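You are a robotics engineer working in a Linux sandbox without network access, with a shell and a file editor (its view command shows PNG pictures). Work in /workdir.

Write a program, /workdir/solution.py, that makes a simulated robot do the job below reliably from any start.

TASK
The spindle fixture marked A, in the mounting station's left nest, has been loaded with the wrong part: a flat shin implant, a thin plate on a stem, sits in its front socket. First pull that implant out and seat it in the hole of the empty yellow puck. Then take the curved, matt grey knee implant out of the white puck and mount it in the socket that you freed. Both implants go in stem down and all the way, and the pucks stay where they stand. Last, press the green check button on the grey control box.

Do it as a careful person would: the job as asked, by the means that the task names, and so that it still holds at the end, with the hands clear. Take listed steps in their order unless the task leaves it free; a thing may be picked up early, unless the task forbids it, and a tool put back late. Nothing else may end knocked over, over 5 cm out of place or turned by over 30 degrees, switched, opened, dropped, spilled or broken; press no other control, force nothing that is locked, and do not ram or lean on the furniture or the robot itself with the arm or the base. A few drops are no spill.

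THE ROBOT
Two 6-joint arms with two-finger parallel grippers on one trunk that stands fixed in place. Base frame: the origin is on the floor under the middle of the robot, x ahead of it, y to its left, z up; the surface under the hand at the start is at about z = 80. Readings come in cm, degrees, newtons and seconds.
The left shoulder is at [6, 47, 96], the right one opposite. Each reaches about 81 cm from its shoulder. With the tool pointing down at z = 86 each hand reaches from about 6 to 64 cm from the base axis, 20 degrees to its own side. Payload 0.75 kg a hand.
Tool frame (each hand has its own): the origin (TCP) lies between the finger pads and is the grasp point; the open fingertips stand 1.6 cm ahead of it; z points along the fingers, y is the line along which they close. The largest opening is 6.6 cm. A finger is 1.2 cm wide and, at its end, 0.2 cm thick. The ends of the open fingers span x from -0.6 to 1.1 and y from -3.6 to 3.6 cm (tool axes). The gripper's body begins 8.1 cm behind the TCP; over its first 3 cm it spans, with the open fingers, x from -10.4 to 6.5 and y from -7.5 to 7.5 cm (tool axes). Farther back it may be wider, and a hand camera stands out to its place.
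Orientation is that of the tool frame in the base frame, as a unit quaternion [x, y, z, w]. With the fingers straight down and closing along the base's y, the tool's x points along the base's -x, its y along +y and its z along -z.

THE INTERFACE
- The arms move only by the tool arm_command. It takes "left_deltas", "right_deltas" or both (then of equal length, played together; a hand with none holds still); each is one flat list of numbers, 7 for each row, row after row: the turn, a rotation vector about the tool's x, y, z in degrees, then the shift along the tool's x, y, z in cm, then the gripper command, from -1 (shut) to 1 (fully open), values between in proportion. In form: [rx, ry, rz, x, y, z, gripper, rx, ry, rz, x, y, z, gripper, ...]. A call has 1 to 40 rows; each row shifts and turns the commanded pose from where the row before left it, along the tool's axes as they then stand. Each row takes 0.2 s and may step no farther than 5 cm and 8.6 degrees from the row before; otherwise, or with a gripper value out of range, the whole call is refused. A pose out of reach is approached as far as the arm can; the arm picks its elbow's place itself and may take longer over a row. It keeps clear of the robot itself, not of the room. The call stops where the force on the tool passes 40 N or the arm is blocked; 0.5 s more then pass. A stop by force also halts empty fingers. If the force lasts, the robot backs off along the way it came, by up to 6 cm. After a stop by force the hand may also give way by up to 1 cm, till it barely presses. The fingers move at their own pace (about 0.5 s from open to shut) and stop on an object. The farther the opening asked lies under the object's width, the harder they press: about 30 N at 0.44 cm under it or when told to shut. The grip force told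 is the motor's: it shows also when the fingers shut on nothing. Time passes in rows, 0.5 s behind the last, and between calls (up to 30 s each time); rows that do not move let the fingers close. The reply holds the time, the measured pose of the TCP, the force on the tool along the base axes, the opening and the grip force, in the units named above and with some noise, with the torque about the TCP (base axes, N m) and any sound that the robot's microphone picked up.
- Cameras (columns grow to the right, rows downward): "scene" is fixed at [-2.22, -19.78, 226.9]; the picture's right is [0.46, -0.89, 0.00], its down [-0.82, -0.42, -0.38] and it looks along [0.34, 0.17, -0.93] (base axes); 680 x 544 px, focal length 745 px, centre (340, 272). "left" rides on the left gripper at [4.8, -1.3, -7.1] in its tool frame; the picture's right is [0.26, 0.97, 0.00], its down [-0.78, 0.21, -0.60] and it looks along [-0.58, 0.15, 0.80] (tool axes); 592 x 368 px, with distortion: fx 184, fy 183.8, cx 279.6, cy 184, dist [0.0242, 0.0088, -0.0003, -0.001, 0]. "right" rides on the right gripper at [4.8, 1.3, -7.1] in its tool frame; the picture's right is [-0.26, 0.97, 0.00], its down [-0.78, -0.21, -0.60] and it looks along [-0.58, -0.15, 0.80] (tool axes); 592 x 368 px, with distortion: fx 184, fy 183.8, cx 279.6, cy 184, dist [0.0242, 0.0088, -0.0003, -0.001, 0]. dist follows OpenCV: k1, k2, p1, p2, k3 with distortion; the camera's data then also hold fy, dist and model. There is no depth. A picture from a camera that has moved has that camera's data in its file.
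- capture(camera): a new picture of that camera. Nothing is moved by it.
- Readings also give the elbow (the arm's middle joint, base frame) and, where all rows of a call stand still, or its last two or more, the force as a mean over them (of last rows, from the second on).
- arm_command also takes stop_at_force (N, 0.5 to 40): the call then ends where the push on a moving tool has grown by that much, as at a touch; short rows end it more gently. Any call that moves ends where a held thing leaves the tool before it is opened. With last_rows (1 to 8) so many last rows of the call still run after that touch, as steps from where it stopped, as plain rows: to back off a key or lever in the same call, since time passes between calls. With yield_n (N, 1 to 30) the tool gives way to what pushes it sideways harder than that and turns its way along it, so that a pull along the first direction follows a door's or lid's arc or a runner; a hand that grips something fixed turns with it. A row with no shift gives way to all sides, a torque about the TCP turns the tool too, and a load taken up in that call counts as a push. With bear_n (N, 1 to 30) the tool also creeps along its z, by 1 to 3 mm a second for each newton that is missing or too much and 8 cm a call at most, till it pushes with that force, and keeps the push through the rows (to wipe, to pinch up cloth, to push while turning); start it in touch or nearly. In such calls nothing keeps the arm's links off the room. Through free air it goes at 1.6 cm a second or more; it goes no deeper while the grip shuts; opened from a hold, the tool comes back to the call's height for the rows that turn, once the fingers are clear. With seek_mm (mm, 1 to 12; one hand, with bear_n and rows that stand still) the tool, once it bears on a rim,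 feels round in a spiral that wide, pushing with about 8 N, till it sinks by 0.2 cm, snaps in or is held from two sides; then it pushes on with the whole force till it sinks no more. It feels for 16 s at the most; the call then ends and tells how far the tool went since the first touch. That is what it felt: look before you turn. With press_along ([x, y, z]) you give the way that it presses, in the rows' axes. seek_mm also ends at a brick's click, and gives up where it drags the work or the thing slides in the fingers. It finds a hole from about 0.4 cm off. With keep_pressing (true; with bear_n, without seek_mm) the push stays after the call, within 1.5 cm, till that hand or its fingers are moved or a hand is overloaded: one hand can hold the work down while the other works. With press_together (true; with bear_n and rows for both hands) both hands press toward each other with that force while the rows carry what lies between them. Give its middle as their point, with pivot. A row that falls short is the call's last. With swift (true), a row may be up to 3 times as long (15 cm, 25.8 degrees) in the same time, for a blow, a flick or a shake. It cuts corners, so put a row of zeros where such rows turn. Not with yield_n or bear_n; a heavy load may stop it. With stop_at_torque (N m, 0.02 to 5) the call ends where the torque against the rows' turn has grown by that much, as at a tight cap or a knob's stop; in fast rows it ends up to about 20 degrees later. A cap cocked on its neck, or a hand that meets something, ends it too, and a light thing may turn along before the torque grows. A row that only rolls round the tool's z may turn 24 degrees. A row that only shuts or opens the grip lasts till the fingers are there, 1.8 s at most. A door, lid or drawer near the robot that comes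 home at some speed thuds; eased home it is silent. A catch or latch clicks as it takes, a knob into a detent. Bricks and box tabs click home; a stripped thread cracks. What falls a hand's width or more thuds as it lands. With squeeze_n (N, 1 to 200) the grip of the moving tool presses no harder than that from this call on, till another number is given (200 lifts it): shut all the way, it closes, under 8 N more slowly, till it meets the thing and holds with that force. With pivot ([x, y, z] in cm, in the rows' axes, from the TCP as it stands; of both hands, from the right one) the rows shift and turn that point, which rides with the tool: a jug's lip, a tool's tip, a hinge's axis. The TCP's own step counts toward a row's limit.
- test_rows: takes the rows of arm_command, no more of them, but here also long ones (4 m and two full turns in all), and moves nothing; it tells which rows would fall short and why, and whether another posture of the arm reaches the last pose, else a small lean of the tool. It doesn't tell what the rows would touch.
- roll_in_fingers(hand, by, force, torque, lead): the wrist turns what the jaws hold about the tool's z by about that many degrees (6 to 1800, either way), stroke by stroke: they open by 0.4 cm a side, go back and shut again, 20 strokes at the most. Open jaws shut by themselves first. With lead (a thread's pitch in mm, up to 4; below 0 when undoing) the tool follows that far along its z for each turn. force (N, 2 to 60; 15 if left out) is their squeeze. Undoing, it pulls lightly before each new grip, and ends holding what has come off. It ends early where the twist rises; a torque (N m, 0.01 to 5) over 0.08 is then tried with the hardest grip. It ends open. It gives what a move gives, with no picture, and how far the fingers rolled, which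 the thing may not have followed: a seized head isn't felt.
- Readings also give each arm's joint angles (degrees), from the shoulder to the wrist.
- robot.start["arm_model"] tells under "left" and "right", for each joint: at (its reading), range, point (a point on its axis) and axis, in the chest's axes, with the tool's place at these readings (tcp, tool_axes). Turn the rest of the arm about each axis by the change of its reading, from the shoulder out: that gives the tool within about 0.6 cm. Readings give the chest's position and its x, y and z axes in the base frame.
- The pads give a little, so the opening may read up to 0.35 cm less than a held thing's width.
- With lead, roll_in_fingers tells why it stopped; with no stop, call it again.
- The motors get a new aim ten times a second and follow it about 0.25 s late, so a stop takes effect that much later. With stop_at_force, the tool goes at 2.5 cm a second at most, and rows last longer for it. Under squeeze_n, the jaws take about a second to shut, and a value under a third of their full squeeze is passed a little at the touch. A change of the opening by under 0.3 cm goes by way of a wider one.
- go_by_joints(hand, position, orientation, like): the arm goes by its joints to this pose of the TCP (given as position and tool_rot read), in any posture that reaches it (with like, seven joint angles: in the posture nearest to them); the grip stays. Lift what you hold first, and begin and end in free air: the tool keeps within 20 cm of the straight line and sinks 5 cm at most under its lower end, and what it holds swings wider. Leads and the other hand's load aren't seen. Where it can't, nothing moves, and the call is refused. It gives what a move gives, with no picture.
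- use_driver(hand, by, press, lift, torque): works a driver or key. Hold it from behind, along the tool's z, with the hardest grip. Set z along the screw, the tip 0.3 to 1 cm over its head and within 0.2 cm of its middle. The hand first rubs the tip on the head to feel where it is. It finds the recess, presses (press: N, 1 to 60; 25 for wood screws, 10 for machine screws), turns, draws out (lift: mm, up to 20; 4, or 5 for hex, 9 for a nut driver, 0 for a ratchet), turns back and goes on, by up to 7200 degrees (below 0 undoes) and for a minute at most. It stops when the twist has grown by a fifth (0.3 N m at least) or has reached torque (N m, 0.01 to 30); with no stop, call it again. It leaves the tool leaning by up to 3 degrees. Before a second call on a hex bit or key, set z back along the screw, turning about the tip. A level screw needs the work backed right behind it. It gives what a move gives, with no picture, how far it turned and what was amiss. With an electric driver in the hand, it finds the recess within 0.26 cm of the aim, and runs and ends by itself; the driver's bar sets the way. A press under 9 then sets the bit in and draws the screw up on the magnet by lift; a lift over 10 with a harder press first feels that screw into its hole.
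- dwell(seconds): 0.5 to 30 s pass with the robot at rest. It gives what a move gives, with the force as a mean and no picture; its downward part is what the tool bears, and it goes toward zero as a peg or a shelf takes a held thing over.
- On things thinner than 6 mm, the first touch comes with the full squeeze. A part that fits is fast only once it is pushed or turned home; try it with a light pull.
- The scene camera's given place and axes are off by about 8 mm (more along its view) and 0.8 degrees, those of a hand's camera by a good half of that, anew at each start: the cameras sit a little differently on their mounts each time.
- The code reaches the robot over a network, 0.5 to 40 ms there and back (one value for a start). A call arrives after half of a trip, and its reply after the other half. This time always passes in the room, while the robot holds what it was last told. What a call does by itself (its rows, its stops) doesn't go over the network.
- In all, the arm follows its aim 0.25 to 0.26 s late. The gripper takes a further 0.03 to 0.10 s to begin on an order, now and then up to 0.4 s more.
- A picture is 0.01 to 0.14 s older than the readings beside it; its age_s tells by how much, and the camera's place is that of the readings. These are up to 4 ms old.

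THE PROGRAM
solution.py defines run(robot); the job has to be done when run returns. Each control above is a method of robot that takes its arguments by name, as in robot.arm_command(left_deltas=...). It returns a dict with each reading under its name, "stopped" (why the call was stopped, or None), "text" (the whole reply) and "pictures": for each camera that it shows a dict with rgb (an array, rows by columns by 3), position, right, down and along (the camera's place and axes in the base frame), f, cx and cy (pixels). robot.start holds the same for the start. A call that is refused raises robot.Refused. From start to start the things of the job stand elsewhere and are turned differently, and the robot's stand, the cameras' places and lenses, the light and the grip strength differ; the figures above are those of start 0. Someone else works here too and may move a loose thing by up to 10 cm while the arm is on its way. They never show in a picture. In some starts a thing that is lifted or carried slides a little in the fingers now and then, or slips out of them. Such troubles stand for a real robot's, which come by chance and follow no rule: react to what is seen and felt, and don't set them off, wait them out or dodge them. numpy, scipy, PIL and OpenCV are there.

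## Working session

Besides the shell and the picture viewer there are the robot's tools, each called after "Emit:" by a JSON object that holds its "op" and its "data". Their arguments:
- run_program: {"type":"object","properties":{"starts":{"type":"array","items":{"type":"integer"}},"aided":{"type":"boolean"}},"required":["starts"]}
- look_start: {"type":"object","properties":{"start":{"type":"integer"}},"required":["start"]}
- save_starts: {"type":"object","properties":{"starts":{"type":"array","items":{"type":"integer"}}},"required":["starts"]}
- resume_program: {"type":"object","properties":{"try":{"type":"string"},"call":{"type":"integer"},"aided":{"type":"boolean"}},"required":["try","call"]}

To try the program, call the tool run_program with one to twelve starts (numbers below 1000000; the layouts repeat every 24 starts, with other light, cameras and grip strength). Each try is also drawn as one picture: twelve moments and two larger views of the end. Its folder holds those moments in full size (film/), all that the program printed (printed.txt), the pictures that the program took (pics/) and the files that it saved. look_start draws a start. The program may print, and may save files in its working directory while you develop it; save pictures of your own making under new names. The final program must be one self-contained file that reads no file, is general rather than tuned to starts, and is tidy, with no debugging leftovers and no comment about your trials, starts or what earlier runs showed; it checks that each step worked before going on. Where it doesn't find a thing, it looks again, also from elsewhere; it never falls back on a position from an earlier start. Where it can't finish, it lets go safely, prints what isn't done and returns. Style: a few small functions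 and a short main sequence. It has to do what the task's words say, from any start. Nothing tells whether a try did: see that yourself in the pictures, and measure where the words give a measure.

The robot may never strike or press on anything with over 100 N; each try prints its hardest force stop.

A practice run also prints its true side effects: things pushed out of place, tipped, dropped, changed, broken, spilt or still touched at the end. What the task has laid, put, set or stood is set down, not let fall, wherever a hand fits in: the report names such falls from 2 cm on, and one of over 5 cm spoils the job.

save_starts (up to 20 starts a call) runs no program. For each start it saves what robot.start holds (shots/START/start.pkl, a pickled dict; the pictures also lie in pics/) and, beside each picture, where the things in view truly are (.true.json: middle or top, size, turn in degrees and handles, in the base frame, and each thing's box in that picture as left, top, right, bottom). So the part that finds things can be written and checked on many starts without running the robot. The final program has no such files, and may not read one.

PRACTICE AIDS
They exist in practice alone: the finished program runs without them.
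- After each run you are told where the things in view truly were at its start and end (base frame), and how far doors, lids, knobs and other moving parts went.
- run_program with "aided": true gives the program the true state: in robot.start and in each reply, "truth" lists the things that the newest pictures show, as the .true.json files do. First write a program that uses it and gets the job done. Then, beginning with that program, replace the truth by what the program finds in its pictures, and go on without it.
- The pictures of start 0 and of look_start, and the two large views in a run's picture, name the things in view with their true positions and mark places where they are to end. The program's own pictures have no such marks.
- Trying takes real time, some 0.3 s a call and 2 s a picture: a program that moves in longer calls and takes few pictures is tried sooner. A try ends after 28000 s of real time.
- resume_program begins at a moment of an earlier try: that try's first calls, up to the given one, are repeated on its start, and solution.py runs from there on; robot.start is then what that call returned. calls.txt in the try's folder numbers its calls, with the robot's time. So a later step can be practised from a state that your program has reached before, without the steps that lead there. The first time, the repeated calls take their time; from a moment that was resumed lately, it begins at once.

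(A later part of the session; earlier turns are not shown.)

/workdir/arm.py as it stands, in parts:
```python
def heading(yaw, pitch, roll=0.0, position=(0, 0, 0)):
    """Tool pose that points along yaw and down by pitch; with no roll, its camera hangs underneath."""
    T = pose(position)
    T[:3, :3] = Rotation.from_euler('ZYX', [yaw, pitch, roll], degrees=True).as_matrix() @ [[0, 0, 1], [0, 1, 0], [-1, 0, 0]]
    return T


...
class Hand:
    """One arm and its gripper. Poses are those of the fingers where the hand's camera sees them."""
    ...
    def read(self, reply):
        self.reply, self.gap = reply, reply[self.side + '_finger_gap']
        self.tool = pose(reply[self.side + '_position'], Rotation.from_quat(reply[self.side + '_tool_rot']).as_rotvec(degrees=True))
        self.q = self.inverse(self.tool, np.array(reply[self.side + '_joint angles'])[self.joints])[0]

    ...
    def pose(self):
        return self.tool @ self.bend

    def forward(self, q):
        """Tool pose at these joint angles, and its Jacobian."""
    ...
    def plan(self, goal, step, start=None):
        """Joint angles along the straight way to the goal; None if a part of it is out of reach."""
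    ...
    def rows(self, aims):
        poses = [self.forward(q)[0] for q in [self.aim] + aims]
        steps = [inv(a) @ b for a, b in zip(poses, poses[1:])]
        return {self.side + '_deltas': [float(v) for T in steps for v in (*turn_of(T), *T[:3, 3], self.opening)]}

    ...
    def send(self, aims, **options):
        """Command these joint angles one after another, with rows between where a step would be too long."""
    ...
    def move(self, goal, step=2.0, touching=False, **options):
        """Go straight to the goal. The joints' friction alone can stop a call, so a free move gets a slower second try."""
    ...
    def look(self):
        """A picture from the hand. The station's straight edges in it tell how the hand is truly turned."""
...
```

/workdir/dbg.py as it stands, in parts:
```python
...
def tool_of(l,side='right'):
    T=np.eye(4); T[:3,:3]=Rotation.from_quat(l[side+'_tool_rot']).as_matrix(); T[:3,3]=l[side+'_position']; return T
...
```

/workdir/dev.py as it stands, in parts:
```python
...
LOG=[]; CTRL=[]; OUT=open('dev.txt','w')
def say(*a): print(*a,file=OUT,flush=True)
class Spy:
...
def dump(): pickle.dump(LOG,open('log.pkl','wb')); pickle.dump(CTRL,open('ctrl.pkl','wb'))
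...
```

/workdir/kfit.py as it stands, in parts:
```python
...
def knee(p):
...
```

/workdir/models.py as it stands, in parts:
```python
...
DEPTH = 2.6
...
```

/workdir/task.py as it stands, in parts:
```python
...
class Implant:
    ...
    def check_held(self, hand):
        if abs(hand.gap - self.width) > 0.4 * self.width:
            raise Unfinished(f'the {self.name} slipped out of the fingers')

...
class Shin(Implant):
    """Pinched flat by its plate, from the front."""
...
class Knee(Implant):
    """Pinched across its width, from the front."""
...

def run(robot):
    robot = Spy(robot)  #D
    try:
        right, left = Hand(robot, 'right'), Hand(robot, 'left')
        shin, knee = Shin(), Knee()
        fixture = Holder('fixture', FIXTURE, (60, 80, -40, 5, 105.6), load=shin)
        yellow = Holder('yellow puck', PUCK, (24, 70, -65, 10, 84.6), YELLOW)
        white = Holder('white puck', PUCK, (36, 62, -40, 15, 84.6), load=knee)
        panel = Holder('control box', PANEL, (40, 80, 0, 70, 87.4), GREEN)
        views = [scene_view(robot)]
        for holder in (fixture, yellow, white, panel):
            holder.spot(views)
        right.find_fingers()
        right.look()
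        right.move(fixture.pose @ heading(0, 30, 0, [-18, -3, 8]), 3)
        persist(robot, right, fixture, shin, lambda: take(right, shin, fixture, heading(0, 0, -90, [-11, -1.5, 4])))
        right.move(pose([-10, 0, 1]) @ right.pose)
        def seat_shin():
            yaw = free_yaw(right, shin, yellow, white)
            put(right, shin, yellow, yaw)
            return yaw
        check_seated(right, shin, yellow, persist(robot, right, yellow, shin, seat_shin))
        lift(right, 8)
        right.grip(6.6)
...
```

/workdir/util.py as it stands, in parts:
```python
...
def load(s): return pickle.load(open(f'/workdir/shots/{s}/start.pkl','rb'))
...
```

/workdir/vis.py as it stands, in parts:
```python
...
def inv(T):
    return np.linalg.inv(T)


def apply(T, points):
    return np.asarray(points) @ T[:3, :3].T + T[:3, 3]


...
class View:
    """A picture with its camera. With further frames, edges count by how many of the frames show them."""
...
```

```bash
cd /workdir && cat > t28.py <<'E'
from dbg import *
exec(open('arm.py').read())
CTRL=[]
class R: start=load(0)
h=Hand(R,'right')
print(h.limits, h.model)
G=pose([-0.2, 0, 4.965]) @ heading(0, 0, -90) @ pose([-1.7, 0, -1.6])
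q0=np.array([34,35,64,-100,37,16.])
q0=h.plan(pose([-10,0,1])@h.forward(q0)[0],2,q0)[-1]
print(q0)
for yp,wp in (((33.9,-27.4),(43.4,-11.4)),((40.5,-28.4),(44,-11))):
  for yaw in range(-110,50,10):
    goal=pose([*yp,84.6])@pose([0,0,-DEPTH],[0,0,yaw])@G
    body=apply(goal,[[x,0,z] for x in (-10.4,-5,0,6.5) for z in (-8,-13,-19)])
    cl=np.linalg.norm(body-[*wp,84.6],axis=1).min()
    q=q0; out=[]
    for g in (pose([0,0,13])@goal,goal,goal@pose([0,0,-6])):
        p=h.plan(g,3.5,q)
        if p is None: out.append('--'); break
        q=p[-1]; out.append(str(q.round().astype(int)))
    print(yp,yaw,round(cl,1),out)
E
python t28.py; grep -n "!!" runs/027_start28/dev.txt | head; python - <<'E'
import pickle
import sys; sys.path.insert(0,'/workdir')
L=pickle.load(open('/workdir/runs/027_start24/log.pkl','rb'))
for i,l in enumerate(L):
    t=[t for t in (l['truth'] or []) if t['name']=='matt knee implant']
    if t and i>20: print(i,l['n'],t[0]['centre'],t[0]['tilt'],l['last']['right_finger_gap'],l['last']['right_grip_force'],l['last']['t'])
E
```

```text
[[-175. -104.    2. -175. -105. -175.]
 [ 175.   70.  178.  175.  126.  175.]] {'at': [0.1, -19.29, 0.0, 90.74, -0.12, 108.92, -0.19], 'range': [[-175.0, 175.0], [-104.0, 70.0], [0.0, 0.0], [2.0, 178.0], [-175.0, 175.0], [-105.0, 126.0], [-175.0, 175.0]], 'point': [[6.0, -47.0, -4.81], [6.0, -47.0, 0.0], [6.0, -47.0, 0.0], [1.71, -47.01, 30.28], [20.67, -46.97, 36.64], [30.16, -46.96, 39.82], [30.09, -46.98, 29.35]], 'axis': [[0.0, 0.0, 1.0], [-0.0017, 1.0, 0.0], [0.0, 0.0, 0.0], [-0.0017, 1.0, 0.0], [0.9481, 0.0016, 0.318], [-0.0011, 1.0, -0.0019], [-0.0067, -0.0019, -1.0]], 'slides': [False, False, False, False, False, False, False], 'tcp': [30.03, -47.0, 19.85], 'tool_axes': [[-1.0, -0.0036, 0.0059], [-0.0036, 1.0,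 -0.0019], [-0.0059, -0.0019, -1.0]]}
[  41.34   18.55   89.06 -106.     45.93   26.23]
(33.9, -27.4) -110 3.9 ['--']
(33.9, -27.4) -100 3.5 ['--']
(33.9, -27.4) -90 3.7 ['--']
(33.9, -27.4) -80 2.5 ['--']
(33.9, -27.4) -70 3.9 ['[ 62  34  91 -63 123  44]', '[ 62  51  89 -56 115  58]', '[ 67  57  76 -54 122  53]']
(33.9, -27.4) -60 4.8 ['[ 65  30  99 -66 116  45]', '[ 65  48  97 -60 109  60]', '[ 71  52  87 -57 115  57]']
(33.9, -27.4) -50 7.0 ['[ 68  26 107 -70 110  46]', '[ 68  45 105 -65 103  63]', '[ 75  48  97 -60 109  60]']
(33.9, -27.4) -40 9.5 ['[ 71  21 115 -75 104  49]', '[ 71  42 113 -71  98  67]', '[ 79  44 107 -64 103  65]']
(33.9, -27.4) -30 12.2 ['[ 73  17 124 -80  98  51]', '[ 73  40 121 -78  94  71]', '[ 82  41 117 -69  98  70]']
(33.9, -27.4) -20 14.8 ['[ 74  12 132 -86  93  54]', '[ 74  37 130 -86  91  77]', '[ 86  38 127 -75  94  76]']
(33.9, -27.4) -10 17.4 ['[ 75   7 140 -94  87  57]', '[ 75  36 137 -95  89  83]', '[ 88  36 137 -82  91  83]']
(33.9, -27.4) 0 19.8 ['[  74    2  148 -104   82   60]', '[  74   35  145 -106   90   90]', '[ 90  35 146 -90  90  92]']
(33.9, -27.4) 10 22.2 ['[  71   -3  155 -116   76   64]', '[  71   36  151 -119   94   97]', '[  89   37  155 -101   92  102]']
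(33.9, -27.4) 20 24.3 ['[  64   -9  161 -133   70   70]', '[  64   38  157 -135  101  101]', '[  84   43  163 -114  101  113]']
(33.9, -27.4) 30 26.2 ['[  51  -13  165 -156   64   79]', '[  51   41  161 -157  110   98]', '[  67   52  169 -135  121  118]']
(33.9, -27.4) 40 27.5 ['--']
(40.5, -28.4) -110 4.2 ['--']
(40.5, -28.4) -100 4.0 ['--']
(40.5, -28.4) -90 3.9 ['--']
(40.5, -28.4) -80 2.9 ['[ 51  44  73 -68 126  34]', '[ 51  59  71 -60 120  48]', '--']
(40.5, -28.4) -70 3.5 ['[ 54  39  83 -70 119  37]', '[ 54  55  81 -64 113  51]', '[ 60  60  68 -63 120  46]']
(40.5, -28.4) -60 2.8 ['[ 57  34  93 -73 111  39]', '[ 57  51  90 -68 106  54]', '[ 63  55  81 -65 112  51]']
(40.5, -28.4) -50 3.2 ['[ 59  29 102 -77 104  42]', '[ 59  47 100 -74 100  58]', '[ 66  50  94 -68 105  56]']
(40.5, -28.4) -40 4.4 ['[ 61  24 111 -82  98  45]', '[ 61  44 109 -80  95  63]', '[ 69  45 105 -73  99  61]']
(40.5, -28.4) -30 6.7 ['[ 62  19 120 -89  91  49]', '[ 62  41 118 -88  91  68]', '[ 72  41 116 -79  94  68]']
(40.5, -28.4) -20 9.3 ['[ 62  14 129 -96  85  53]', '[ 62  38 126 -98  88  75]', '[ 73  38 127 -87  91  75]']
(40.5, -28.4) -10 11.9 ['[  61    9  137 -106   79   57]', '[  61   36  134 -109   87   81]', '[ 73  36 137 -96  89  83]']
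(40.5, -28.4) 0 14.5 ['[  58    4  144 -118   74   62]', '[  58   36  141 -122   88   87]', '[  72   35  146 -108   91   92]']
(40.5, -28.4) 10 17.0 ['[  52    0  150 -134   68   69]', '[  52   36  147 -138   92   92]', '[  66   37  154 -123   96   99]']
(40.5, -28.4) 20 19.4 ['[  43   -3  155 -154   64   78]', '[  43   36  151 -156   97   93]', '[  54   40  161 -144  107  102]']
(40.5, -28.4) 30 21.7 ['--']
(40.5, -28.4) 40 23.8 ['--']
21 52 [44.0, -11.0, 85.9] 0 6.59 0.0 75.8
22 54 [44.0, -11.0, 85.9] 0 6.59 0.1 78.0
23 56 [44.0, -11.0, 85.9] 0 6.59 0.0 80.1
24 58 [44.0, -11.0, 85.9] 0 6.59 0.1 81.9
25 60 [44.0, -11.0, 85.9] 0 6.59 0.1 83.7
26 63 [44.0, -11.0, 86.6] 1 5.61 32.6 87.7
27 65 [43.9, -11.1, 88.8] 1 5.61 32.8 89.6
28 67 [43.9, -11.1, 90.4] 1 5.61 33.3 91.4
29 71 [58.6, -27.0, 114.7] 64 5.87 32.9 99.6
30 73 [60.4, -26.8, 113.5] 66 5.87 32.9 100.9
31 75 [61.4, -25.8, 112.0] 66 5.87 32.9 102.2
32 81 [59.3, -28.4, 113.7] 60 5.85 32.7 119.2
33 83 [60.8, -26.7, 113.5] 60 5.85 32.6 120.9
34 85 [61.8, -25.7, 112.1] 60 5.85 32.3 122.0
35 91 [59.2, -28.4, 113.5] 60 5.81 32.5 139.4
36 93 [60.8, -27.0, 113.6] 60 5.81 32.8 141.1
37 95 [61.8, -25.8, 112.1] 60 5.81 33.0 142.4
38 101 [59.2, -28.5, 113.5] 60 5.82 32.9 159.6
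39 103 [60.8, -27.0, 113.5] 60 5.82 32.9 161.3
40 105 [61.9, -25.7, 112.3] 60 5.82 32.4 162.6
41 111 [59.3, -28.3, 113.6] 60 5.8 32.9 179.9
42 113 [60.7, -26.7, 113.5] 60 5.8 32.6 181.6
43 115 [61.8, -25.7, 112.0] 60 5.8 32.8 182.9
44 121 [59.3, -28.3, 113.9] 60 5.85 32.7 200.0
45 123 [60.8, -26.8, 113.6] 60 5.85 33.0 201.8
46 125 [61.8, -25.7, 112.0] 60 5.85 32.6 203.1
47 131 [59.2, -28.4, 113.8] 60 5.86 32.8 220.2
48 133 [60.9, -26.8, 113.5] 60 5.86 32.3 222.0
49 135 [61.8, -25.9, 112.2] 60 5.86 32.9 223.2
50 141 [59.7, -28.4, 113.6] 51 5.83 32.3 240.3
51 143 [61.2, -26.7, 113.6] 51 5.83 32.7 242.0
52 145 [62.3, -25.7, 112.0] 51 5.83 33.1 243.3
53 151 [59.7, -28.3, 113.7] 51 5.81 33.0 260.8
54 153 [61.3, -26.7, 113.5] 51 5.81 32.4 262.6
55 155 [62.2, -25.5, 112.2] 51 5.81 33.3 264.1
56 161 [59.7, -28.3, 113.8] 51 5.84 33.3 281.5
57 163 [61.3, -26.9, 113.5] 51 5.84 33.1 283.2
58 165 [62.2, -25.7, 112.1] 51 5.84 33.2 284.5
59 170 [62.1, -25.7, 111.6] 52 5.86 31.9 300.3
60 172 [62.1, -25.7, 111.5] 52 5.86 32.4 302.0
61 173 [62.1, -25.7, 111.5] 52 5.86 32.4 302.0
```

```bash
cd /workdir && grep -h -E "^X|eased" runs/026_start*/dev.txt | cut -c1-150 | head -130
```

```text
X level pitch 20 abs 1 rot 1 mid [0.96 0.25 1.5 ] 5.63 24.9
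   eased 5.66 9.7
X swung pitch 20 abs 61 rot 61 mid [ 2.41  0.22 -0.87] 5.62 24.6
X turned pitch 74 abs 114 rot 60 mid [ 2.4   0.36 -0.32] 5.63 24.7
   eased 5.63 9.8
X eased 9 pitch 75 abs 114 rot 59 mid [ 2.28  0.4  -0.31] 5.63 24.9
X turned pitch 87 abs 129 rot 62 mid [ 3.08  0.35 -0.23] 5.63 24.8
   eased 5.63 10.0
X eased 9 pitch 87 abs 129 rot 62 mid [ 3.23  0.41 -0.22] 5.62 24.5
X turned pitch 104 abs 146 rot 62 mid [3.17 0.61 0.03] 5.62 24.6
   eased 5.64 10.3
X eased 9 pitch 105 abs 146 rot 61 mid [3.07 0.63 0.08] 5.62 25.2
X turned pitch 120 abs 161 rot 61 mid [2.86 0.63 0.28] 5.62 24.9
   eased 5.62 10.4
X eased 9 pitch 120 abs 161 rot 61 mid [2.88 0.66 0.2 ] 5.62 24.5
X level pitch 23 abs 64 rot 61 mid [ 2.39  0.28 -0.83] 5.62 24.8
   eased 5.64 10.9
X swung pitch 23 abs 64 rot 61 mid [ 2.42  0.33 -0.82] 5.6 25.2
X turned pitch 75 abs 114 rot 59 mid [ 2.24  0.35 -0.3 ] 5.6 24.4
   eased 5.62 6.0
X eased 6 pitch 75 abs 89 rot 34 mid [1.98 0.37 0.96] 5.59 24.2
X turned pitch 88 abs 104 rot 36 mid [2.74 0.46 1.12] 5.59 24.4
   eased 5.64 5.3
X eased 6 pitch 88 abs 98 rot 30 mid [2.56 0.44 1.37] 5.63 24.6
X turned pitch 105 abs 115 rot 30 mid [2.34 0.59 1.6 ] 5.63 23.9
   eased 5.64 5.4
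X eased 6 pitch 105 abs 94 rot 9 mid [1.44 0.58 2.38] 5.65 24.2
X level pitch 23 abs 12 rot 9 mid [1.1  0.34 1.38] 5.65 24.8
   eased 5.65 11.1
X swung pitch 22 abs 66 rot 64 mid [ 2.44  0.26 -0.82] 5.66 25.3
X turned pitch 74 abs 117 rot 63 mid [ 2.51  0.25 -0.31] 5.66 25.0
   eased 5.66 5.3
X eased 4 pitch 75 abs 117 rot 62 mid [ 2.48  0.29 -0.29] 5.66 24.9
X turned pitch 89 abs 132 rot 63 mid [ 2.8   0.44 -0.09] 5.66 24.4
   eased 5.67 5.6
X eased 4 pitch 89 abs 83 rot 14 mid [1.7  0.54 2.14] 5.65 24.6
X turned pitch 105 abs 99 rot 14 mid [1.55 0.49 2.37] 5.65 24.3
   eased 5.65 5.6
X eased 4 pitch 105 abs 99 rot 14 mid [1.59 0.6  2.39] 5.65 24.3
X level pitch 23 abs 17 rot 14 mid [1.24 0.29 1.36] 5.65 24.8
   eased 5.7 10.0
X swung pitch 23 abs 69 rot 66 mid [ 2.39  0.21 -0.68] 5.65 25.2
X turned pitch 72 abs 119 rot 67 mid [ 3.24  0.19 -0.26] 5.61 24.7
   eased 5.67 3.4
X eased 3 pitch 72 abs 96 rot 44 mid [2.98 0.37 0.99] 5.64 23.7
   eased 5.69 3.6
X eased 2 pitch 72 abs 96 rot 44 mid [3.06 0.42 0.98] 5.67 24.1
X turned pitch 91 abs 114 rot 43 mid [2.48 0.4  1.27] 5.67 24.1
   eased 5.69 4.4
X eased 3 pitch 92 abs 94 rot 22 mid [1.84 0.47 2.2 ] 5.64 23.3
   eased 5.67 3.4
X eased 2 pitch 91 abs 94 rot 23 mid [1.94 0.51 2.15] 5.64 24.0
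X level pitch 20 abs 0 rot 0 mid [1.03 0.1  1.31] 5.65 33.1
   eased 5.63 10.3
X swung pitch 20 abs 62 rot 62 mid [ 2.51  0.1  -1.12] 5.63 32.8
X turned pitch 74 abs 113 rot 59 mid [ 2.33 -0.07 -0.28] 5.63 32.3
   eased 5.64 10.8
X eased 9 pitch 73 abs 109 rot 56 mid [ 2.38  0.02 -0.16] 5.62 32.1
X turned pitch 88 abs 125 rot 57 mid [2.68 0.19 0.15] 5.62 31.7
   eased 5.64 10.6
X eased 9 pitch 89 abs 98 rot 29 mid [2.13 0.15 1.41] 5.59 32.6
X turned pitch 104 abs 113 rot 29 mid [2.34 0.26 1.67] 5.59 32.2
   eased 5.63 10.9
X eased 9 pitch 104 abs 111 rot 27 mid [2.16 0.22 1.79] 5.6 32.1
X turned pitch 119 abs 126 rot 27 mid [2.25 0.16 2.05] 5.6 32.2
   eased 5.65 11.3
X eased 9 pitch 119 abs 112 rot 13 mid [1.86 0.17 2.56] 5.6 32.7
X level pitch 25 abs 18 rot 13 mid [1.48 0.12 1.12] 5.6 32.4
   eased 5.67 10.1
X swung pitch 25 abs 64 rot 59 mid [ 2.58  0.07 -0.8 ] 5.64 31.6
X turned pitch 77 abs 111 rot 54 mid [ 1.21 -0.17  0.1 ] 5.64 31.4
   eased 5.67 7.8
X eased 6 pitch 77 abs 111 rot 54 mid [ 1.22 -0.18  0.09] 5.62 32.2
X turned pitch 89 abs 123 rot 54 mid [1.65 0.06 0.25] 5.62 31.9
   eased 5.67 7.7
X eased 6 pitch 89 abs 85 rot 16 mid [ 0.8  -0.12  2.  ] 5.63 31.8
X turned pitch 106 abs 101 rot 15 mid [ 0.19 -0.02  2.3 ] 5.63 32.1
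   eased 5.68 8.3
X eased 6 pitch 106 abs 100 rot 14 mid [ 0.04 -0.1   2.36] 5.63 31.4
X level pitch 19 abs 19 rot 20 mid [ 1.76 -0.16  1.03] 5.63 32.1
   eased 5.71 11.3
X swung pitch 19 abs 52 rot 53 mid [ 2.59 -0.08 -0.45] 5.7 32.5
X turned pitch 72 abs 105 rot 53 mid [ 2.86 -0.02  0.27] 5.65 32.0
   eased 5.66 4.4
X eased 4 pitch 72 abs 83 rot 31 mid [ 2.52 -0.18  1.47] 5.66 32.0
X turned pitch 88 abs 100 rot 32 mid [ 2.94 -0.14  1.7 ] 5.66 31.5
   eased 5.68 4.7
X eased 4 pitch 89 abs 91 rot 22 mid [ 2.63 -0.26  2.14] 5.63 32.6
X turned pitch 105 abs 107 rot 22 mid [ 2.36 -0.18  2.44] 5.63 31.6
   eased 5.68 5.0
X eased 4 pitch 105 abs 101 rot 16 mid [ 2.12 -0.23  2.63] 5.64 31.9
X level pitch 25 abs 21 rot 16 mid [ 1.62 -0.35  1.45] 5.64 31.9
   eased 5.67 10.6
X swung pitch 25 abs 48 rot 43 mid [ 2.61 -0.27  0.34] 5.66 32.0
X turned pitch 72 abs 95 rot 43 mid [ 2.84 -0.45  1.01] 5.66 32.6
   eased 5.68 4.2
X eased 3 pitch 72 abs 94 rot 42 mid [ 2.93 -0.57  1.06] 5.66 32.2
   eased 5.67 3.5
X eased 2 pitch 72 abs 94 rot 42 mid [ 3.12 -0.38  1.03] 5.68 32.0
X turned pitch 89 abs 112 rot 43 mid [ 3.24 -0.16  1.33] 5.65 31.5
   eased 5.71 4.3
X eased 3 pitch 89 abs 96 rot 27 mid [ 2.68 -0.26  2.12] 5.65 32.0
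   eased 5.64 4.1
X eased 2 pitch 89 abs 96 rot 27 mid [ 2.7  -0.24  2.12] 5.65 32.3
```

```bash
cd /workdir && grep -c REHANG runs/02[0-7]_start*/dev.txt | grep -v ":0"; python - <<'E'
from dbg import *
L=pickle.load(open('/workdir/runs/027_start24/log.pkl','rb'))
for i,l in enumerate(L):
    t=[t for t in (l['truth'] or []) if t['name']=='matt knee implant']
    if t and i in (26,28,29,30,31,32,34,50,52) and 'hand' in l: print(i,t[0],'\n    in hand',apply(inv(l['hand']),t[0]['centre']),l['gap'])
E
sed -n 60,82p runs/027_start24/calls.txt | cut -c1-150; grep -h "MEASURE knee" runs/02[3-7]_start*/dev.txt | grep -v "0\.[45][0-9]* 5.8" | cut -c1-130 | head -60
```

```text
runs/023_start12/dev.txt:1
runs/025_start14/dev.txt:8
runs/027_start24/dev.txt:10
26 {'name': 'matt knee implant', 'centre': [44.0, -11.0, 86.6], 'size': [6.0, 5.7, 7.8], 'yaw': -90.0, 'tilt': 1, 'foot_top_z': [82.7, 90.6]} 
    in hand [ 0.25 -0.92  3.14] 5.61
28 {'name': 'matt knee implant', 'centre': [43.9, -11.1, 90.4], 'size': [6.0, 5.7, 7.8], 'yaw': -90.0, 'tilt': 1, 'foot_top_z': [86.5, 94.4]} 
    in hand [ 0.2  -0.96  3.15] 5.61
29 {'name': 'matt knee implant', 'centre': [58.6, -27.0, 114.7], 'size': [6.0, 5.7, 7.8], 'yaw': -76.0, 'tilt': 64, 'foot_top_z': [110.3, 119.1]} 
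    in hand [ 2.36 -1.59  1.13] 5.87
30 {'name': 'matt knee implant', 'centre': [60.4, -26.8, 113.5], 'size': [6.0, 5.7, 7.8], 'yaw': -79.0, 'tilt': 66, 'foot_top_z': [109.3, 117.8]} 
    in hand [ 2.4  -1.68  1.19] 5.87
31 {'name': 'matt knee implant', 'centre': [61.4, -25.8, 112.0], 'size': [6.0, 5.7, 7.8], 'yaw': -79.0, 'tilt': 66, 'foot_top_z': [107.8, 116.3]} 
    in hand [ 2.26 -1.77  1.24] 5.87
32 {'name': 'matt knee implant', 'centre': [59.3, -28.4, 113.7], 'size': [6.0, 5.7, 7.8], 'yaw': -79.0, 'tilt': 60, 'foot_top_z': [109.3, 118.2]} 
    in hand [ 2.29 -1.65  1.49] 5.85
34 {'name': 'matt knee implant', 'centre': [61.8, -25.7, 112.1], 'size': [6.0, 5.7, 7.8], 'yaw': -79.0, 'tilt': 60, 'foot_top_z': [107.6, 116.6]} 
    in hand [ 2.22 -1.73  1.49] 5.85
50 {'name': 'matt knee implant', 'centre': [59.7, -28.4, 113.6], 'size': [6.0, 5.7, 7.8], 'yaw': -79.0, 'tilt': 51, 'foot_top_z': [108.9, 118.3]} 
    in hand [ 2.07 -1.72  1.95] 5.83
52 {'name': 'matt knee implant', 'centre': [62.3, -25.7, 112.0], 'size': [6.0, 5.7, 7.8], 'yaw': -80.0, 'tilt': 51, 'foot_top_z': [107.3, 116.8]} 
    in hand [ 2.06 -1.76  1.99] 5.83
60 83.7 s capture
61 86.0 s arm_command
62 87.7 s arm_command
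63 87.8 s capture
64 89.6 s arm_command
65 89.7 s capture
66 91.4 s arm_command
67 91.4 s capture
68 93.9 s arm_command
69 97.3 s arm_command
70 99.6 s arm_command
71 99.7 s capture
72 100.9 s arm_command
73 100.9 s capture
74 102.2 s arm_command
75 102.2 s capture
76 108.9 s arm_command
77 110.3 s arm_command
78 111.6 s arm_command
79 117.4 s arm_command
80 119.2 s arm_command
81 119.2 s capture
82 120.9 s arm_command
MEASURE knee implant [-0.08  0.1   0.07] [ 1.3  0.3 -0.7] tip [-0.11  0.21  0.06] 0.67 0.6
MEASURE knee implant [-0.12  0.06  0.05] [0.9 1.7 2.3] tip [-0.3   0.24 -0.01] 0.67 0.62
MEASURE knee implant [-0.06 -0.04  0.08] [ 1.   2.5 -0.8] tip [-0.32  0.04 -0.01] 0.72 0.49
MEASURE knee implant [0.12 0.01 0.08] [ 1.5 -0.  -0.4] tip [0.12 0.14 0.08] 0.66 0.62
MEASURE knee implant [-0.06  0.08  0.07] [1.1 3.3 1.6] tip [-0.41  0.25 -0.05] 0.59 0.5
MEASURE knee implant [-0.08  0.09  0.09] [1.1 4.4 1.8] tip [-0.54  0.27 -0.05] 0.71 0.57
MEASURE knee implant [-0.05 -0.04  0.09] [ 0.9  4.7 -0.3] tip [-0.54  0.04 -0.07] 0.71 0.62
MEASURE knee implant [-0.08  0.12  0.08] [ 1.2  4.9 -0.7] tip [-0.6   0.22 -0.08] 0.73 0.54
MEASURE knee implant [-0.08  0.13  0.08] [ 1.7  6.1 -0.8] tip [-0.73  0.29 -0.11] 0.69 0.7
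MEASURE knee implant [-0.11  0.09  0.09] [ 1.5  6.2 -0.8] tip [-0.76  0.22 -0.11] 0.75 0.71
MEASURE knee implant [-0.02 -0.05  0.06] [ 0.3 -0.2 -0.4] tip [-0.01 -0.03  0.07] 0.82 0.75
MEASURE knee implant [-0.02 -0.03  0.07] [ 0.7  2.6 -1.4] tip [-0.3  -0.   -0.02] 0.77 0.71
MEASURE knee implant [-0.03 -0.01  0.12] [ 0.2  6.3 -1.2] tip [-0.7  -0.03 -0.08] 0.79 0.73
MEASURE knee implant [-0.06 -0.04  0.11] [ 0.3  5.7 -1.6] tip [-0.66 -0.06 -0.07] 0.79 0.74
MEASURE knee implant [-0.03 -0.03  0.16] [-0.2  9.1 -0.7] tip [-1.   -0.07 -0.11] 0.78 0.73
MEASURE knee implant [-0.05 -0.03  0.14] [-0.6  5.  -0.3] tip [-0.57 -0.1  -0.03] 0.78 0.77
MEASURE knee implant [-0.29  0.06 -1.43] [ 0.7 -0.3 -0.4] tip [-0.26  0.12 -1.42] 0.78 5.8
MEASURE knee implant [0.13 0.02 0.22] [-1.6 19.   1.3] tip [-1.92 -0.13 -0.15] 0.51 5.57
MEASURE knee implant [ 0.12 -0.    0.24] [-1.4 18.9  1.4] tip [-1.92 -0.13 -0.14] 0.52 5.56
MEASURE knee implant [-0.21  0.09  0.19] [-0.4 20.4  0.9] tip [-2.41  0.07 -0.18] 0.54 5.58
MEASURE knee implant [-0.2   0.08  0.23] [-0.3 20.6  1.5] tip [-2.43  0.07 -0.14] 0.53 5.57
MEASURE knee implant [0.04 0.03 0.42] [-0.3 22.3  1.2] tip [-2.38  0.02  0.05] 0.48 5.53
MEASURE knee implant [-0.16  0.07  0.32] [-0.  21.3  1.8] tip [-2.47  0.1  -0.05] 0.49 5.55
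MEASURE knee implant [-0.07  0.06  0.38] [-0.3 20.   1.8] tip [-2.24  0.06  0.01] 0.53 5.54
MEASURE knee implant [-0.16  0.18  0.36] [  0.8 -10.5   2.1] tip [0.88 0.36 0.85] 0.4 5.4
MEASURE knee implant [ 0.03 -0.06  0.17] [-0.1 -0.1 -0.9] tip [ 0.05 -0.1   0.18] 0.8 5.64
MEASURE knee implant [ 0.06  0.   -0.05] [-0.2 -0.4  0.1] tip [ 0.1  -0.01 -0.04] 0.86 5.63
MEASURE knee implant [-0.07  0.05  0.07] [-0.3 -0.6 -1. ] tip [-0.   -0.02  0.09] 0.87 5.68
MEASURE knee implant [ 0.03 -0.03  0.17] [-0.2  8.2  1.1] tip [-0.84 -0.02 -0.07] 0.82 5.59
MEASURE knee implant [ 0.32 -0.01  0.06] [0.2 1.7 0.7] tip [ 0.15  0.04 -0.  ] 0.84 5.67
MEASURE knee implant [0.02 0.01 0.04] [-0.   4.8 -0.5] tip [-0.49 -0.01 -0.12] 0.81 5.64
MEASURE knee implant [ 0.06  0.05 -0.  ] [ 0.1 -0.6  0.6] tip [0.12 0.08 0.02] 0.84 5.64
MEASURE knee implant [-0.05 -0.02  0.04] [-0.3 -0.8  1.7] tip [0.04 0.01 0.07] 0.86 5.62
MEASURE knee implant [0.08 0.01 0.02] [-0.2 -0.5  0.7] tip [0.13 0.02 0.04] 0.82 5.62
MEASURE knee implant [ 0.11 -0.03  0.05] [0.  3.1 0.2] tip [-0.21 -0.02 -0.06] 0.8 5.61
MEASURE knee implant [-0.   -0.02 -0.07] [-0.  -0.4 -0.6] tip [ 0.04 -0.05 -0.05] 0.83 5.64
```

```bash
cd /workdir && cp task.py task_v27.py && sed -n 18,30p runs/027_start28/calls.txt && cat util.py | head -30 && python - <<'E'
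src=open('task.py').read()
head=src[:src.index('def run(robot):')]
body='''def run(robot):
    st=pickle.load(open('/workdir/shots/0/start.pkl','rb')) if 0 else None
    print(list(robot.start.keys()))
    robot = Spy(robot)
    right = Hand(robot, 'right'); right.opening=-1
    shin=Shin(); shin.held=inv(shin.grasp)
    for yp in ((33.9,-27.4),):
        for yaw in (-70,-50,-30,-10,10):
            goal=pose([*yp,84.6])@pose([0,0,-DEPTH],[0,0,yaw])@inv(shin.held)
            for goals in ([pose([0,0,13])@goal],[pose([0,0,13])@goal,goal],[pose([0,0,13])@goal,goal,goal@pose([0,0,-6])]):
                path=[]
                for g in goals: path+=right.plan(g,3.5,path[-1] if path else None)
                t=robot.test_rows(**right.rows(path[::-1][::1+len(path)//41][::-1]))['text']
                print(yp,yaw,len(goals),len(path),t[:330].replace('\\n',' | '))
'''
open('task_exp5.py','w').write(head+body)
E
cat vis.py models.py arm.py dev.py task_exp5.py > solution.py
```

```text
18 25.0 s capture
19 26.9 s arm_command
20 26.9 s capture
21 28.4 s arm_command
22 28.4 s capture
23 30.7 s arm_command
24 30.8 s test_rows
25 30.9 s test_rows
26 31.0 s test_rows
27 31.0 s test_rows
28 31.1 s test_rows
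29 31.2 s test_rows
30 32.2 s arm_command
import pickle, json, numpy as np, cv2
from PIL import Image
def load(s): return pickle.load(open(f'/workdir/shots/{s}/start.pkl','rb'))
def truth(s):
    th={}
    for c in ['scene','right','left']:
        for t in json.load(open(f'/workdir/shots/{s}/pics/000_{c}.true.json'))['things']:
            th[t['name']]=t
    return th
def proj(p,P):
    d=np.asarray(P,float)-p['position']
    x,y,z=d@p['right'],d@p['down'],d@p['along']
    return np.stack([p['cx']+p['f']*x/z,p['cy']+p['f']*y/z],-1)
def crop(img,c,r,k):
    M=np.array([[k,0,k*(r-c[0])],[0,k,k*(r-c[1])]],float)
    return cv2.warpAffine(img,M,(int(2*r*k),int(2*r*k)),flags=cv2.INTER_CUBIC)
def grid(ims,n):
    while len(ims)%n: ims=ims+[np.zeros_like(ims[0])]
    return np.vstack([np.hstack(ims[i:i+n]) for i in range(0,len(ims),n)])
def save(im,name): Image.fromarray(np.ascontiguousarray(im).astype(np.uint8)).save('/workdir/mine/'+name)
def projd(p,P):
    d=np.asarray(P,float)-p['position']
    x,y,z=d@p['right'],d@p['down'],d@p['along']
    x=x/z;y=y/z
    if 'dist' in p:
        k1,k2,p1,p2,k3=p['dist']; r2=x*x+y*y; g=1+k1*r2+k2*r2*r2+k3*r2**3
        x,y=x*g+2*p1*x*y+p2*(r2+2*x*x), y*g+p1*(r2+2*y*y)+2*p2*x*y
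    return np.stack([p['cx']+p['f']*x,p['cy']+p.get('fy',p['f'])*y],-1)
def upright(p,C,w=6,h=6,k=50,ticks=True):
    """vertical plane through C facing the camera"""
```

Emit:
{"op": "resume_program", "data": {"try": "027_start28", "call": 23, "aided": true}}

```text
start 28: the program ran to its end; ended at 32 s after 15 calls; force stops 0; side effects: tibial is still touched; picture: runs/028_start28/film.png
truly, at the start (base frame, cm): flat shin implant middle [69.4, -19.0, 105.6], turned -90.0 degrees; yellow puck socket top [34.4, -26.9, 82.0], turned 111.0 degrees; matt knee implant middle [44.0, -11.0, 85.9], turned -90.0 degrees; fixture A socket 1 top [69.5, -19.0, 103.0], turned -90.0 degrees; check button middle [61.7, 35.0, 86.8], slid to -0.0 (shut 0.0, open 0.5); carrier puck middle [34.4, -26.9, 82.3], turned 111.0 degrees; emergency stop button middle [62.7, 52.8, 88.7], slid to 0.0 (shut 0.0, open 0.9); nest selector switch middle [62.0, 46.5, 87.1], turned to -40.0 degrees (shut -40.0, open 40.0); turn button middle [61.7, 40.5, 86.8], slid to -0.0 (shut 0.0, open 0.5)
truly, at the end (base frame, cm): flat shin implant middle [59.3, -19.3, 112.0], turned -90.0 degrees; yellow puck socket top [34.4, -26.9, 82.0], turned 111.0 degrees; matt knee implant middle [44.0, -11.0, 85.9], turned -90.0 degrees; fixture A socket 1 top [69.5, -19.0, 103.0], turned -90.0 degrees; check button middle [61.7, 35.0, 86.8], slid to -0.0 (shut 0.0, open 0.5); spindle fixture middle [75.0, -19.0, 119.0], turned -90.0 degrees; left turning nest middle [75.0, -19.0, 95.9], turned to -0.0 degrees (shut 0.0, open 360.0); catch tray middle [60.5, -20.0, 80.7], turned -90.0 degrees; carrier puck middle [44.0, -11.0, 82.3], turned -90.0 degrees; carrier puck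 middle [34.4, -26.9, 82.3], turned 111.0 degrees; right turning nest middle [75.0, -51.0, 95.9], turned to 0.0 degrees (shut 0.0, open 360.0); hold-down plate middle [75.2, -19.0, 152.3], slid to -0.0 (shut 0.0, open 8.0); spindle fixture middle [86.5, 11.0, 101.0], turned -70.0 degrees; emergency stop button middle [62.7, 52.8, 88.7], slid to 0.0 (shut 0.0, open 0.9); nest selector switch middle [62.0, 46.5, 87.1], turned to -40.0 degrees (shut -40.0, open 40.0); turn button middle [61.7, 40.5, 86.8], slid to -0.0 (shut 0.0, open 0.5)
truly, parts that move: check button slides from 0 (shut) to 5 (open) mm: -0 at the start, -0 to -0 on the way, -0 at the end; emergency stop button slides from 0 (shut) to 9 (open) mm: 0 at the start, 0 to 0 on the way, 0 at the end; nest selector switch turns from -40 (shut) to 40 (open) degrees: -40 at the start, -40 to -40 on the way, -40 at the end; turn button slides from 0 (shut) to 5 (open) mm: -0 at the start, -0 to -0 on the way, -0 at the end; left turning nest turns from 0 (shut) to 360 (open) degrees: -0 at the start, -0 to -0 on the way, -0 at the end; right turning nest turns from 0 (shut) to 360 (open) degrees: 0 at the start, 0 to 0 on the way, 0 at the end; hold-down plate slides from 0 (shut) to 80 (open) mm: -0 at the start, -0 to -0 on the way, -0 at the end
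['stopped', 'text', 't', 'left_position', 'left_tool_rot', 'left_force', 'left_torque', 'left_finger_gap', 'left_grip_force', 'left_joint angles', 'left_elbow', 'right_position', 'right_tool_rot', 'right_force', 'right_torque', 'right_finger_gap', 'right_grip_force', 'right_joint angles', 'right_elbow', "right joints allow a turn about the tool's z of", 'chest position', 'chest axes', 'truth', 'pictures', 'arm_model']
(33.9, -27.4) -70 1 9 every row is in reach
(33.9, -27.4) -70 2 13 every row is in reach
(33.9, -27.4) -70 3 15 every row is in reach
(33.9, -27.4) -50 1 9 every row is in reach
(33.9, -27.4) -50 2 13 every row is in reach
(33.9, -27.4) -50 3 15 every row is in reach
(33.9, -27.4) -30 1 9 every row is in reach
(33.9, -27.4) -30 2 13 every row is in reach
(33.9, -27.4) -30 3 15 every row is in reach
(33.9, -27.4) -10 1 9 every row is in reach
(33.9, -27.4) -10 2 13 every row is in reach
(33.9, -27.4) -10 3 15 right hand would fall short: row 15 (row 15: the arm would meet the robot's body; short by 0.7 cm and 0.0 degrees; no clear posture reaches the last pose from here; it does with the tool turned by [1.0, 1.0, -30.0] degrees about the base axes)
(33.9, -27.4) 10 1 9 every row is in reach
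(33.9, -27.4) 10 2 13 every row is in reach
(33.9, -27.4) 10 3 15 right hand would fall short: row 15 (row 15: the arm would meet the robot's body; short by 1.6 cm and 0.0 degrees; no clear posture reaches the last pose from here; it does with the tool turned by [-5.0, 30.0, 1.0] degrees about the base axes)
```

```bash
cd /workdir && cat > state_at.py <<'E'
from dbg import *
def state_src(run,n):
    L=pickle.load(open(f'/workdir/runs/{run}/log.pkl','rb'))
    l=[l for l in L if l['n']<=n and 'hand' in l][-1]
    tool=tool_of(l['last']); bend=inv(tool)@l['hand']; mount=inv(l['hand'])@l['camera']@inv(View(l['pic']).camera)@tool
    return f"    right.bend=np.array({bend.round(7).tolist()}); right.mount=np.array({mount.round(7).tolist()})\n"
E
python - <<'E'
from state_at import *
src=open('task.py').read()
head=src[:src.index('def run(robot):')]
body='''def run(robot):
    robot = Spy(robot)
    right = Hand(robot, 'right'); right.opening=-1
'''+state_src('027_start24',75)+'''    knee=Knee(); knee.held=inv(knee.grasp)
    P=[42,-24,97]
    try:
        def tilt(tag):
            right.look(); t=[t for t in LOG[-1]['truth'] if t['name']=='matt knee implant']
            pitch=np.degrees(np.arctan2(-right.pose[2,2],right.pose[0,2]))
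            if not t: say('X',tag,'not seen',right.gap); return 99
            t=t[0]; rot=t['tilt']-pitch+20
            say('X',len(LOG)-1,tag,'pitch',round(pitch),'abs',t['tilt'],'rot',round(rot),'mid',apply(inv(right.pose),t['centre']),right.gap,right.reply['right_grip_force']); return rot
        def ease(n,rows=4):
            right.send([right.aim]*rows,squeeze_n=n); say('   eased',right.gap,right.reply['right_grip_force'],right.reply['t']); right.send([right.aim]*3,squeeze_n=200)
        tilt('start')
        right.move(heading(10,20,0,[45,-24,104])); tilt('level')
        for p in (60,80,95):
            right.move(heading(10,p,0,P)); tilt('turned')
            for n in (5,3.5,2.5,1.8):
                ease(n); r=tilt(f'eased {n}')
                knee.check_held(right)
        right.move(heading(10,20,0,[45,-24,104])); tilt('level')
    finally:
        dump()
'''
open('task_exp5.py','w').write(head+body)
E
cat vis.py models.py arm.py dev.py task_exp5.py > solution.py
```

```text
(no output)
```

Emit:
{"op": "resume_program", "data": {"try": "027_start24", "call": 75, "aided": true}}

```text
start 24: the program ran to its end; ended at 150 s after 47 calls; force stops 0; side effects: casting is still touched; picture: runs/029_start24/film.png
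truly, at the start (base frame, cm): flat shin implant middle [69.4, -19.0, 105.6], turned -90.0 degrees; yellow puck socket top [42.9, -35.6, 82.0], turned 23.0 degrees; matt knee implant middle [44.0, -11.0, 85.9], turned -90.0 degrees; fixture A socket 1 top [69.5, -19.0, 103.0], turned -90.0 degrees; check button middle [61.7, 35.0, 86.8], slid to -0.0 (shut 0.0, open 0.5); carrier puck middle [42.9, -35.6, 82.3], turned 23.0 degrees; emergency stop button middle [62.7, 52.8, 88.7], slid to 0.0 (shut 0.0, open 0.9); nest selector switch middle [62.0, 46.5, 87.1], turned to -40.0 degrees (shut -40.0, open 40.0); turn button middle [61.7, 40.5, 86.8], slid to -0.0 (shut 0.0, open 0.5)
truly, at the end (base frame, cm): matt knee implant middle [45.5, -28.1, 101.4], turned -87.0 degrees; fixture A socket 1 top [69.5, -19.0, 103.0], turned -90.0 degrees; check button middle [61.7, 35.0, 86.8], slid to -0.0 (shut 0.0, open 0.5); carrier puck middle [43.0, -36.0, 82.3], turned 23.0 degrees; carrier puck middle [44.0, -11.0, 82.3], turned -90.0 degrees; catch tray middle [60.5, -20.0, 80.7], turned -90.0 degrees; left turning nest middle [75.0, -19.0, 95.9], turned to -0.0 degrees (shut 0.0, open 360.0); spindle fixture middle [75.0, -19.0, 119.0], turned -90.0 degrees; catch tray middle [60.5, -52.0, 80.7], turned -90.0 degrees; middle table drawer middle [47.0, -24.3, 66.5], slid to 0.0 (shut 0.0, open 38.0); right turning nest middle [75.0, -51.0, 95.9], turned to 0.0 degrees (shut 0.0, open 360.0); emergency stop button middle [62.7, 52.8, 88.7], slid to 0.0 (shut 0.0, open 0.9); nest selector switch middle [62.0, 46.5, 87.1], turned to -40.0 degrees (shut -40.0, open 40.0); turn button middle [61.7, 40.5, 86.8], slid to -0.0 (shut 0.0, open 0.5)
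truly, parts that move: check button slides from 0 (shut) to 5 (open) mm: -0 at the start, -0 to -0 on the way, -0 at the end; emergency stop button slides from 0 (shut) to 9 (open) mm: 0 at the start, 0 to 0 on the way, 0 at the end; nest selector switch turns from -40 (shut) to 40 (open) degrees: -40 at the start, -40 to -40 on the way, -40 at the end; turn button slides from 0 (shut) to 5 (open) mm: -0 at the start, -0 to -0 on the way, -0 at the end; left turning nest turns from 0 (shut) to 360 (open) degrees: -0 at the start, -0 to -0 on the way, -0 at the end; right turning nest turns from 0 (shut) to 360 (open) degrees: 0 at the start, 0 to 0 on the way, 0 at the end; middle table drawer slides from 0 (shut) to 380 (open) mm: 0 at the start, 0 to 0 on the way, 0 at the end; main switch turns from 0 (shut) to 90 (open) degrees: 90 at the start, 90 to 90 on the way, 90 at the end
```

```bash
cd /workdir && cat runs/029_start24/dev.txt | cut -c1-200
```

```text
X 0 start pitch 21 abs 66 rot 65 mid [ 2.25 -1.65  0.6 ] 5.83 33.3
X 1 level pitch 19 abs 65 rot 66 mid [ 2.38 -1.27  0.73] 5.83 33.2
X 2 turned pitch 60 abs 105 rot 65 mid [ 2.43 -1.69  0.22] 5.83 32.7
   eased 5.87 7.3 110.4
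X 3 eased 5 pitch 61 abs 105 rot 64 mid [ 2.29 -1.66  0.26] 5.85 32.1
   eased 5.86 4.2 113.1
X 4 eased 3.5 pitch 61 abs 105 rot 64 mid [ 2.32 -1.64  0.26] 5.84 32.1
   eased 5.87 3.5 115.8
X 5 eased 2.5 pitch 60 abs 105 rot 65 mid [ 2.39 -1.62  0.3 ] 5.83 32.2
   eased 5.85 3.2 118.4
X 6 eased 1.8 pitch 60 abs 105 rot 65 mid [ 2.46 -1.71  0.28] 5.84 32.4
X 7 turned pitch 81 abs 126 rot 65 mid [ 2.27 -1.6   0.2 ] 5.84 32.8
   eased 5.87 6.9 123.1
X 8 eased 5 pitch 81 abs 126 rot 65 mid [ 2.4  -1.81  0.19] 5.83 32.4
   eased 5.87 3.9 125.7
X 9 eased 3.5 pitch 81 abs 125 rot 64 mid [ 2.35 -1.86  0.21] 5.85 32.0
   eased 5.88 3.9 128.4
X 10 eased 2.5 pitch 80 abs 125 rot 65 mid [ 2.54 -1.92  0.17] 5.84 32.4
   eased 5.84 4.4 131.0
X 11 eased 1.8 pitch 80 abs 125 rot 65 mid [ 2.66 -1.9   0.16] 5.83 32.3
X 12 turned pitch 96 abs 141 rot 65 mid [ 2.19 -1.75  0.14] 5.83 32.7
   eased 5.87 6.8 135.5
X 13 eased 5 pitch 96 abs 141 rot 65 mid [ 2.12 -1.7   0.18] 5.82 33.0
   eased 5.84 4.1 138.2
X 14 eased 3.5 pitch 96 abs 140 rot 64 mid [ 2.12 -1.78  0.2 ] 5.85 32.1
   eased 5.84 4.0 140.8
X 15 eased 2.5 pitch 96 abs 140 rot 64 mid [ 2.15 -1.74  0.18] 5.83 32.4
   eased 5.84 3.8 143.4
X 16 eased 1.8 pitch 96 abs 140 rot 64 mid [ 2.18 -1.73  0.17] 5.82 32.4
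X 17 level pitch 19 abs 63 rot 64 mid [ 2.37 -1.13  0.87] 5.82 31.7
```

```bash
cd /workdir && for d in runs/02[3-7]_start*; do echo "$(basename $d) S: $(grep -h 'MEASURE shin' $d/dev.txt | head -1 | sed 's/MEASURE shin implant//; s/tip.*\] //; s/  */ /g') K: $(grep -h 'MEASURE knee' $d/dev.txt | head -2 | sed 's/MEASURE knee implant//; s/tip.*\] //; s/  */ /g' | tr '\n' '|')"; done; python - <<'E'
from dbg import *
for run in ('023_start12','025_start14','027_start14'):
    L=pickle.load(open(f'/workdir/runs/{run}/log.pkl','rb')); print(run); k=0
    for i,l in enumerate(L):
        t=[t for t in (l['truth'] or []) if t['name']=='matt knee implant']
        if t and 'hand' in l and l['gap']>5 and l['gap']<6 and k<10: k+=1; print(' ',i,l['last']['t'],t[0]['centre'],t[0]['tilt'],l['gap'],apply(inv(l['hand']),t[0]['centre']))
E
```

```text
023_start12 S:  [0.08 0.01 0.08] [ 0.7 0.7 -0.8] 0.63 0.54 K:  [-0.08 0.1 0.07] [ 1.3 0.3 -0.7] 0.67 0.6| [-0.12 0.06 0.05] [0.9 1.7 2.3] 0.67 0.62|
023_start13 S:  K: 
023_start14 S:  [0.22 0.27 0.07] [-0.3 1. 1. ] 0.73 0.7 K: 
023_start18 S:  K: 
024_start12 S:  [0.06 0.04 0.05] [0.6 0.7 0.1] 0.62 0.55 K:  [-0.02 -0.05 0.06] [ 0.3 -0.2 -0.4] 0.82 0.75| [-0.02 -0.03 0.07] [ 0.7 2.6 -1.4] 0.77 0.71|
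024_start16 S:  [ 0.06 -0.04 0.04] [ 0. 1.1 -0.4] 0.77 0.76 K: 
025_start13 S:  [ 0.04 0.08 -0.07] [1.3 0.5 1.6] 0.74 0.52 K:  [-0.29 0.06 -1.43] [ 0.7 -0.3 -0.4] 0.78 5.8|
025_start14 S:  [0.35 0.09 0.06] [ 0.4 1.3 -4. ] 0.72 0.52 K:  [0.13 0.02 0.22] [-1.6 19. 1.3] 0.51 5.57| [ 0.12 -0. 0.24] [-1.4 18.9 1.4] 0.52 5.56|
025_start18 S:  [-0.1 -0.04 0.05] [0.3 1. 2.2] 0.65 0.5 K:  [ 0.03 -0.06 0.17] [-0.1 -0.1 -0.9] 0.8 5.64|
025_start19 S:  [0. 0.07 0.06] [ 1. -0.7 3.1] 0.7 0.54 K:  [ 0.06 0. -0.05] [-0.2 -0.4 0.1] 0.86 5.63|
025_start20 S:  [0.02 0.11 0.07] [0.1 1.1 1.8] 0.83 0.54 K:  [-0.07 0.05 0.07] [-0.3 -0.6 -1. ] 0.87 5.68|
025_start21 S:  [ 0.22 -0.08 0.05] [-0.2 1.6 -2.7] 0.8 0.48 K:  [ 0.03 -0.03 0.17] [-0.2 8.2 1.1] 0.82 5.59|
026_start12 S:  K: 
026_start16 S:  K: 
027_start14 S:  [0.24 0.31 0.08] [ 0.3 1.2 -3.9] 0.74 0.53 K:  [ 0.32 -0.01 0.06] [0.2 1.7 0.7] 0.84 5.67|
027_start22 S:  [-0.05 -0.01 0.14] [0.5 0.7 0.9] 0.71 0.5 K:  [0.02 0.01 0.04] [-0. 4.8 -0.5] 0.81 5.64|
027_start23 S:  [ 0.05 -0.17 0.03] [-0.2 0.9 1.7] 0.71 0.51 K:  [ 0.06 0.05 -0. ] [ 0.1 -0.6 0.6] 0.84 5.64|
027_start24 S:  [0.39 0.21 0.07] [-0.9 1.1 -7.8] 0.66 0.52 K:  [ 0.23 -0.24 -1.46] [-0.4 9.8 -0.5] 0.4 5.87| [ 0.43 -0.19 -1.32] [-1.6 13.8 -0.4] 0.44 5.85|
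027_start25 S:  [0.16 0.12 0.08] [-0.4 0.4 -3.3] 0.77 0.53 K:  [-0.05 -0.02 0.04] [-0.3 -0.8 1.7] 0.86 5.62|
027_start26 S:  [0.13 0.08 0.03] [-0. -0.5 -1. ] 0.66 0.5 K:  [0.08 0.01 0.02] [-0.2 -0.5 0.7] 0.82 5.62| [ 0.11 -0.03 0.05] [0. 3.1 0.2] 0.8 5.61|
027_start27 S:  [0.2 0.11 0.13] [-0.9 0.9 -0.8] 0.68 0.52 K:  [-0. -0.02 -0.07] [-0. -0.4 -0.6] 0.83 5.64|
027_start28 S:  K: 
023_start12
  25 81.8 [44.0, -16.1, 87.1] 0 5.63 [0.95 0.32 1.3 ]
  26 83.5 [44.0, -16.0, 89.3] 0 5.63 [0.86 0.3  1.36]
  27 85.0 [44.0, -16.2, 90.8] 0 5.63 [0.98 0.28 1.39]
  28 93.8 [61.8, -26.0, 112.7] 2 5.63 [0.92 0.78 1.53]
  29 96.6 [66.5, -24.6, 111.9] 0 5.63 [0.77 0.84 1.55]
  30 98.6 [69.0, -24.2, 111.4] 1 5.63 [0.75 0.77 1.6 ]
  31 101.3 [69.6, -24.2, 110.6] 1 5.63 [0.79 0.83 1.63]
  32 103.3 [69.6, -24.1, 110.1] 1 5.63 [0.82 0.78 1.55]
  33 105.4 [69.6, -24.0, 109.5] 1 5.63 [0.84 0.78 1.5 ]
  34 107.8 [69.6, -24.2, 110.2] 2 5.63 [0.8  0.75 1.54]
025_start14
  29 92.0 [49.1, -15.8, 87.1] 1 5.61 [ 0.49 -0.16  1.89]
  30 93.7 [48.9, -15.8, 89.3] 1 5.6 [ 0.51 -0.24  1.91]
  31 95.2 [48.9, -15.9, 90.8] 1 5.6 [ 0.48 -0.19  1.91]
  32 103.4 [64.0, -33.1, 116.2] 41 5.57 [ 1.83 -0.25  0.13]
  33 104.6 [65.4, -31.7, 114.9] 44 5.57 [ 1.92 -0.28  0.16]
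  34 105.9 [66.4, -30.5, 113.1] 44 5.57 [ 1.83 -0.29  0.18]
  35 120.6 [64.0, -33.5, 115.2] 44 5.56 [ 2.   -0.3   0.09]
  36 122.3 [65.7, -31.6, 114.4] 44 5.56 [ 1.91 -0.27  0.15]
  37 123.4 [66.5, -30.4, 112.9] 45 5.56 [ 1.97 -0.27  0.14]
  38 138.3 [63.7, -33.5, 115.1] 47 5.58 [ 1.93 -0.23 -0.03]
027_start14
  28 90.3 [49.1, -16.0, 86.8] 1 5.67 [ 0.64 -0.18  2.12]
  29 92.2 [49.2, -16.0, 89.3] 1 5.67 [ 0.61 -0.19  2.16]
  30 93.7 [48.9, -16.0, 90.8] 1 5.67 [ 0.59 -0.2   2.07]
  31 101.3 [66.1, -32.7, 115.9] 2 5.67 [ 0.8  -0.32  1.88]
  32 102.6 [67.6, -31.1, 114.7] 1 5.67 [ 0.74 -0.33  1.86]
  33 103.6 [68.3, -30.1, 113.3] 1 5.67 [ 0.66 -0.36  1.95]
  34 106.7 [71.2, -24.3, 111.6] 1 5.67 [ 0.77 -0.38  1.91]
  35 110.0 [74.2, -23.5, 110.7] 12 5.67 [ 0.75 -0.41  2.  ]
  36 112.4 [74.2, -23.5, 110.1] 12 5.67 [ 0.8  -0.36  2.03]
  37 116.9 [74.3, -23.3, 108.5] 12 5.67 [ 0.74 -0.38  2.02]
```

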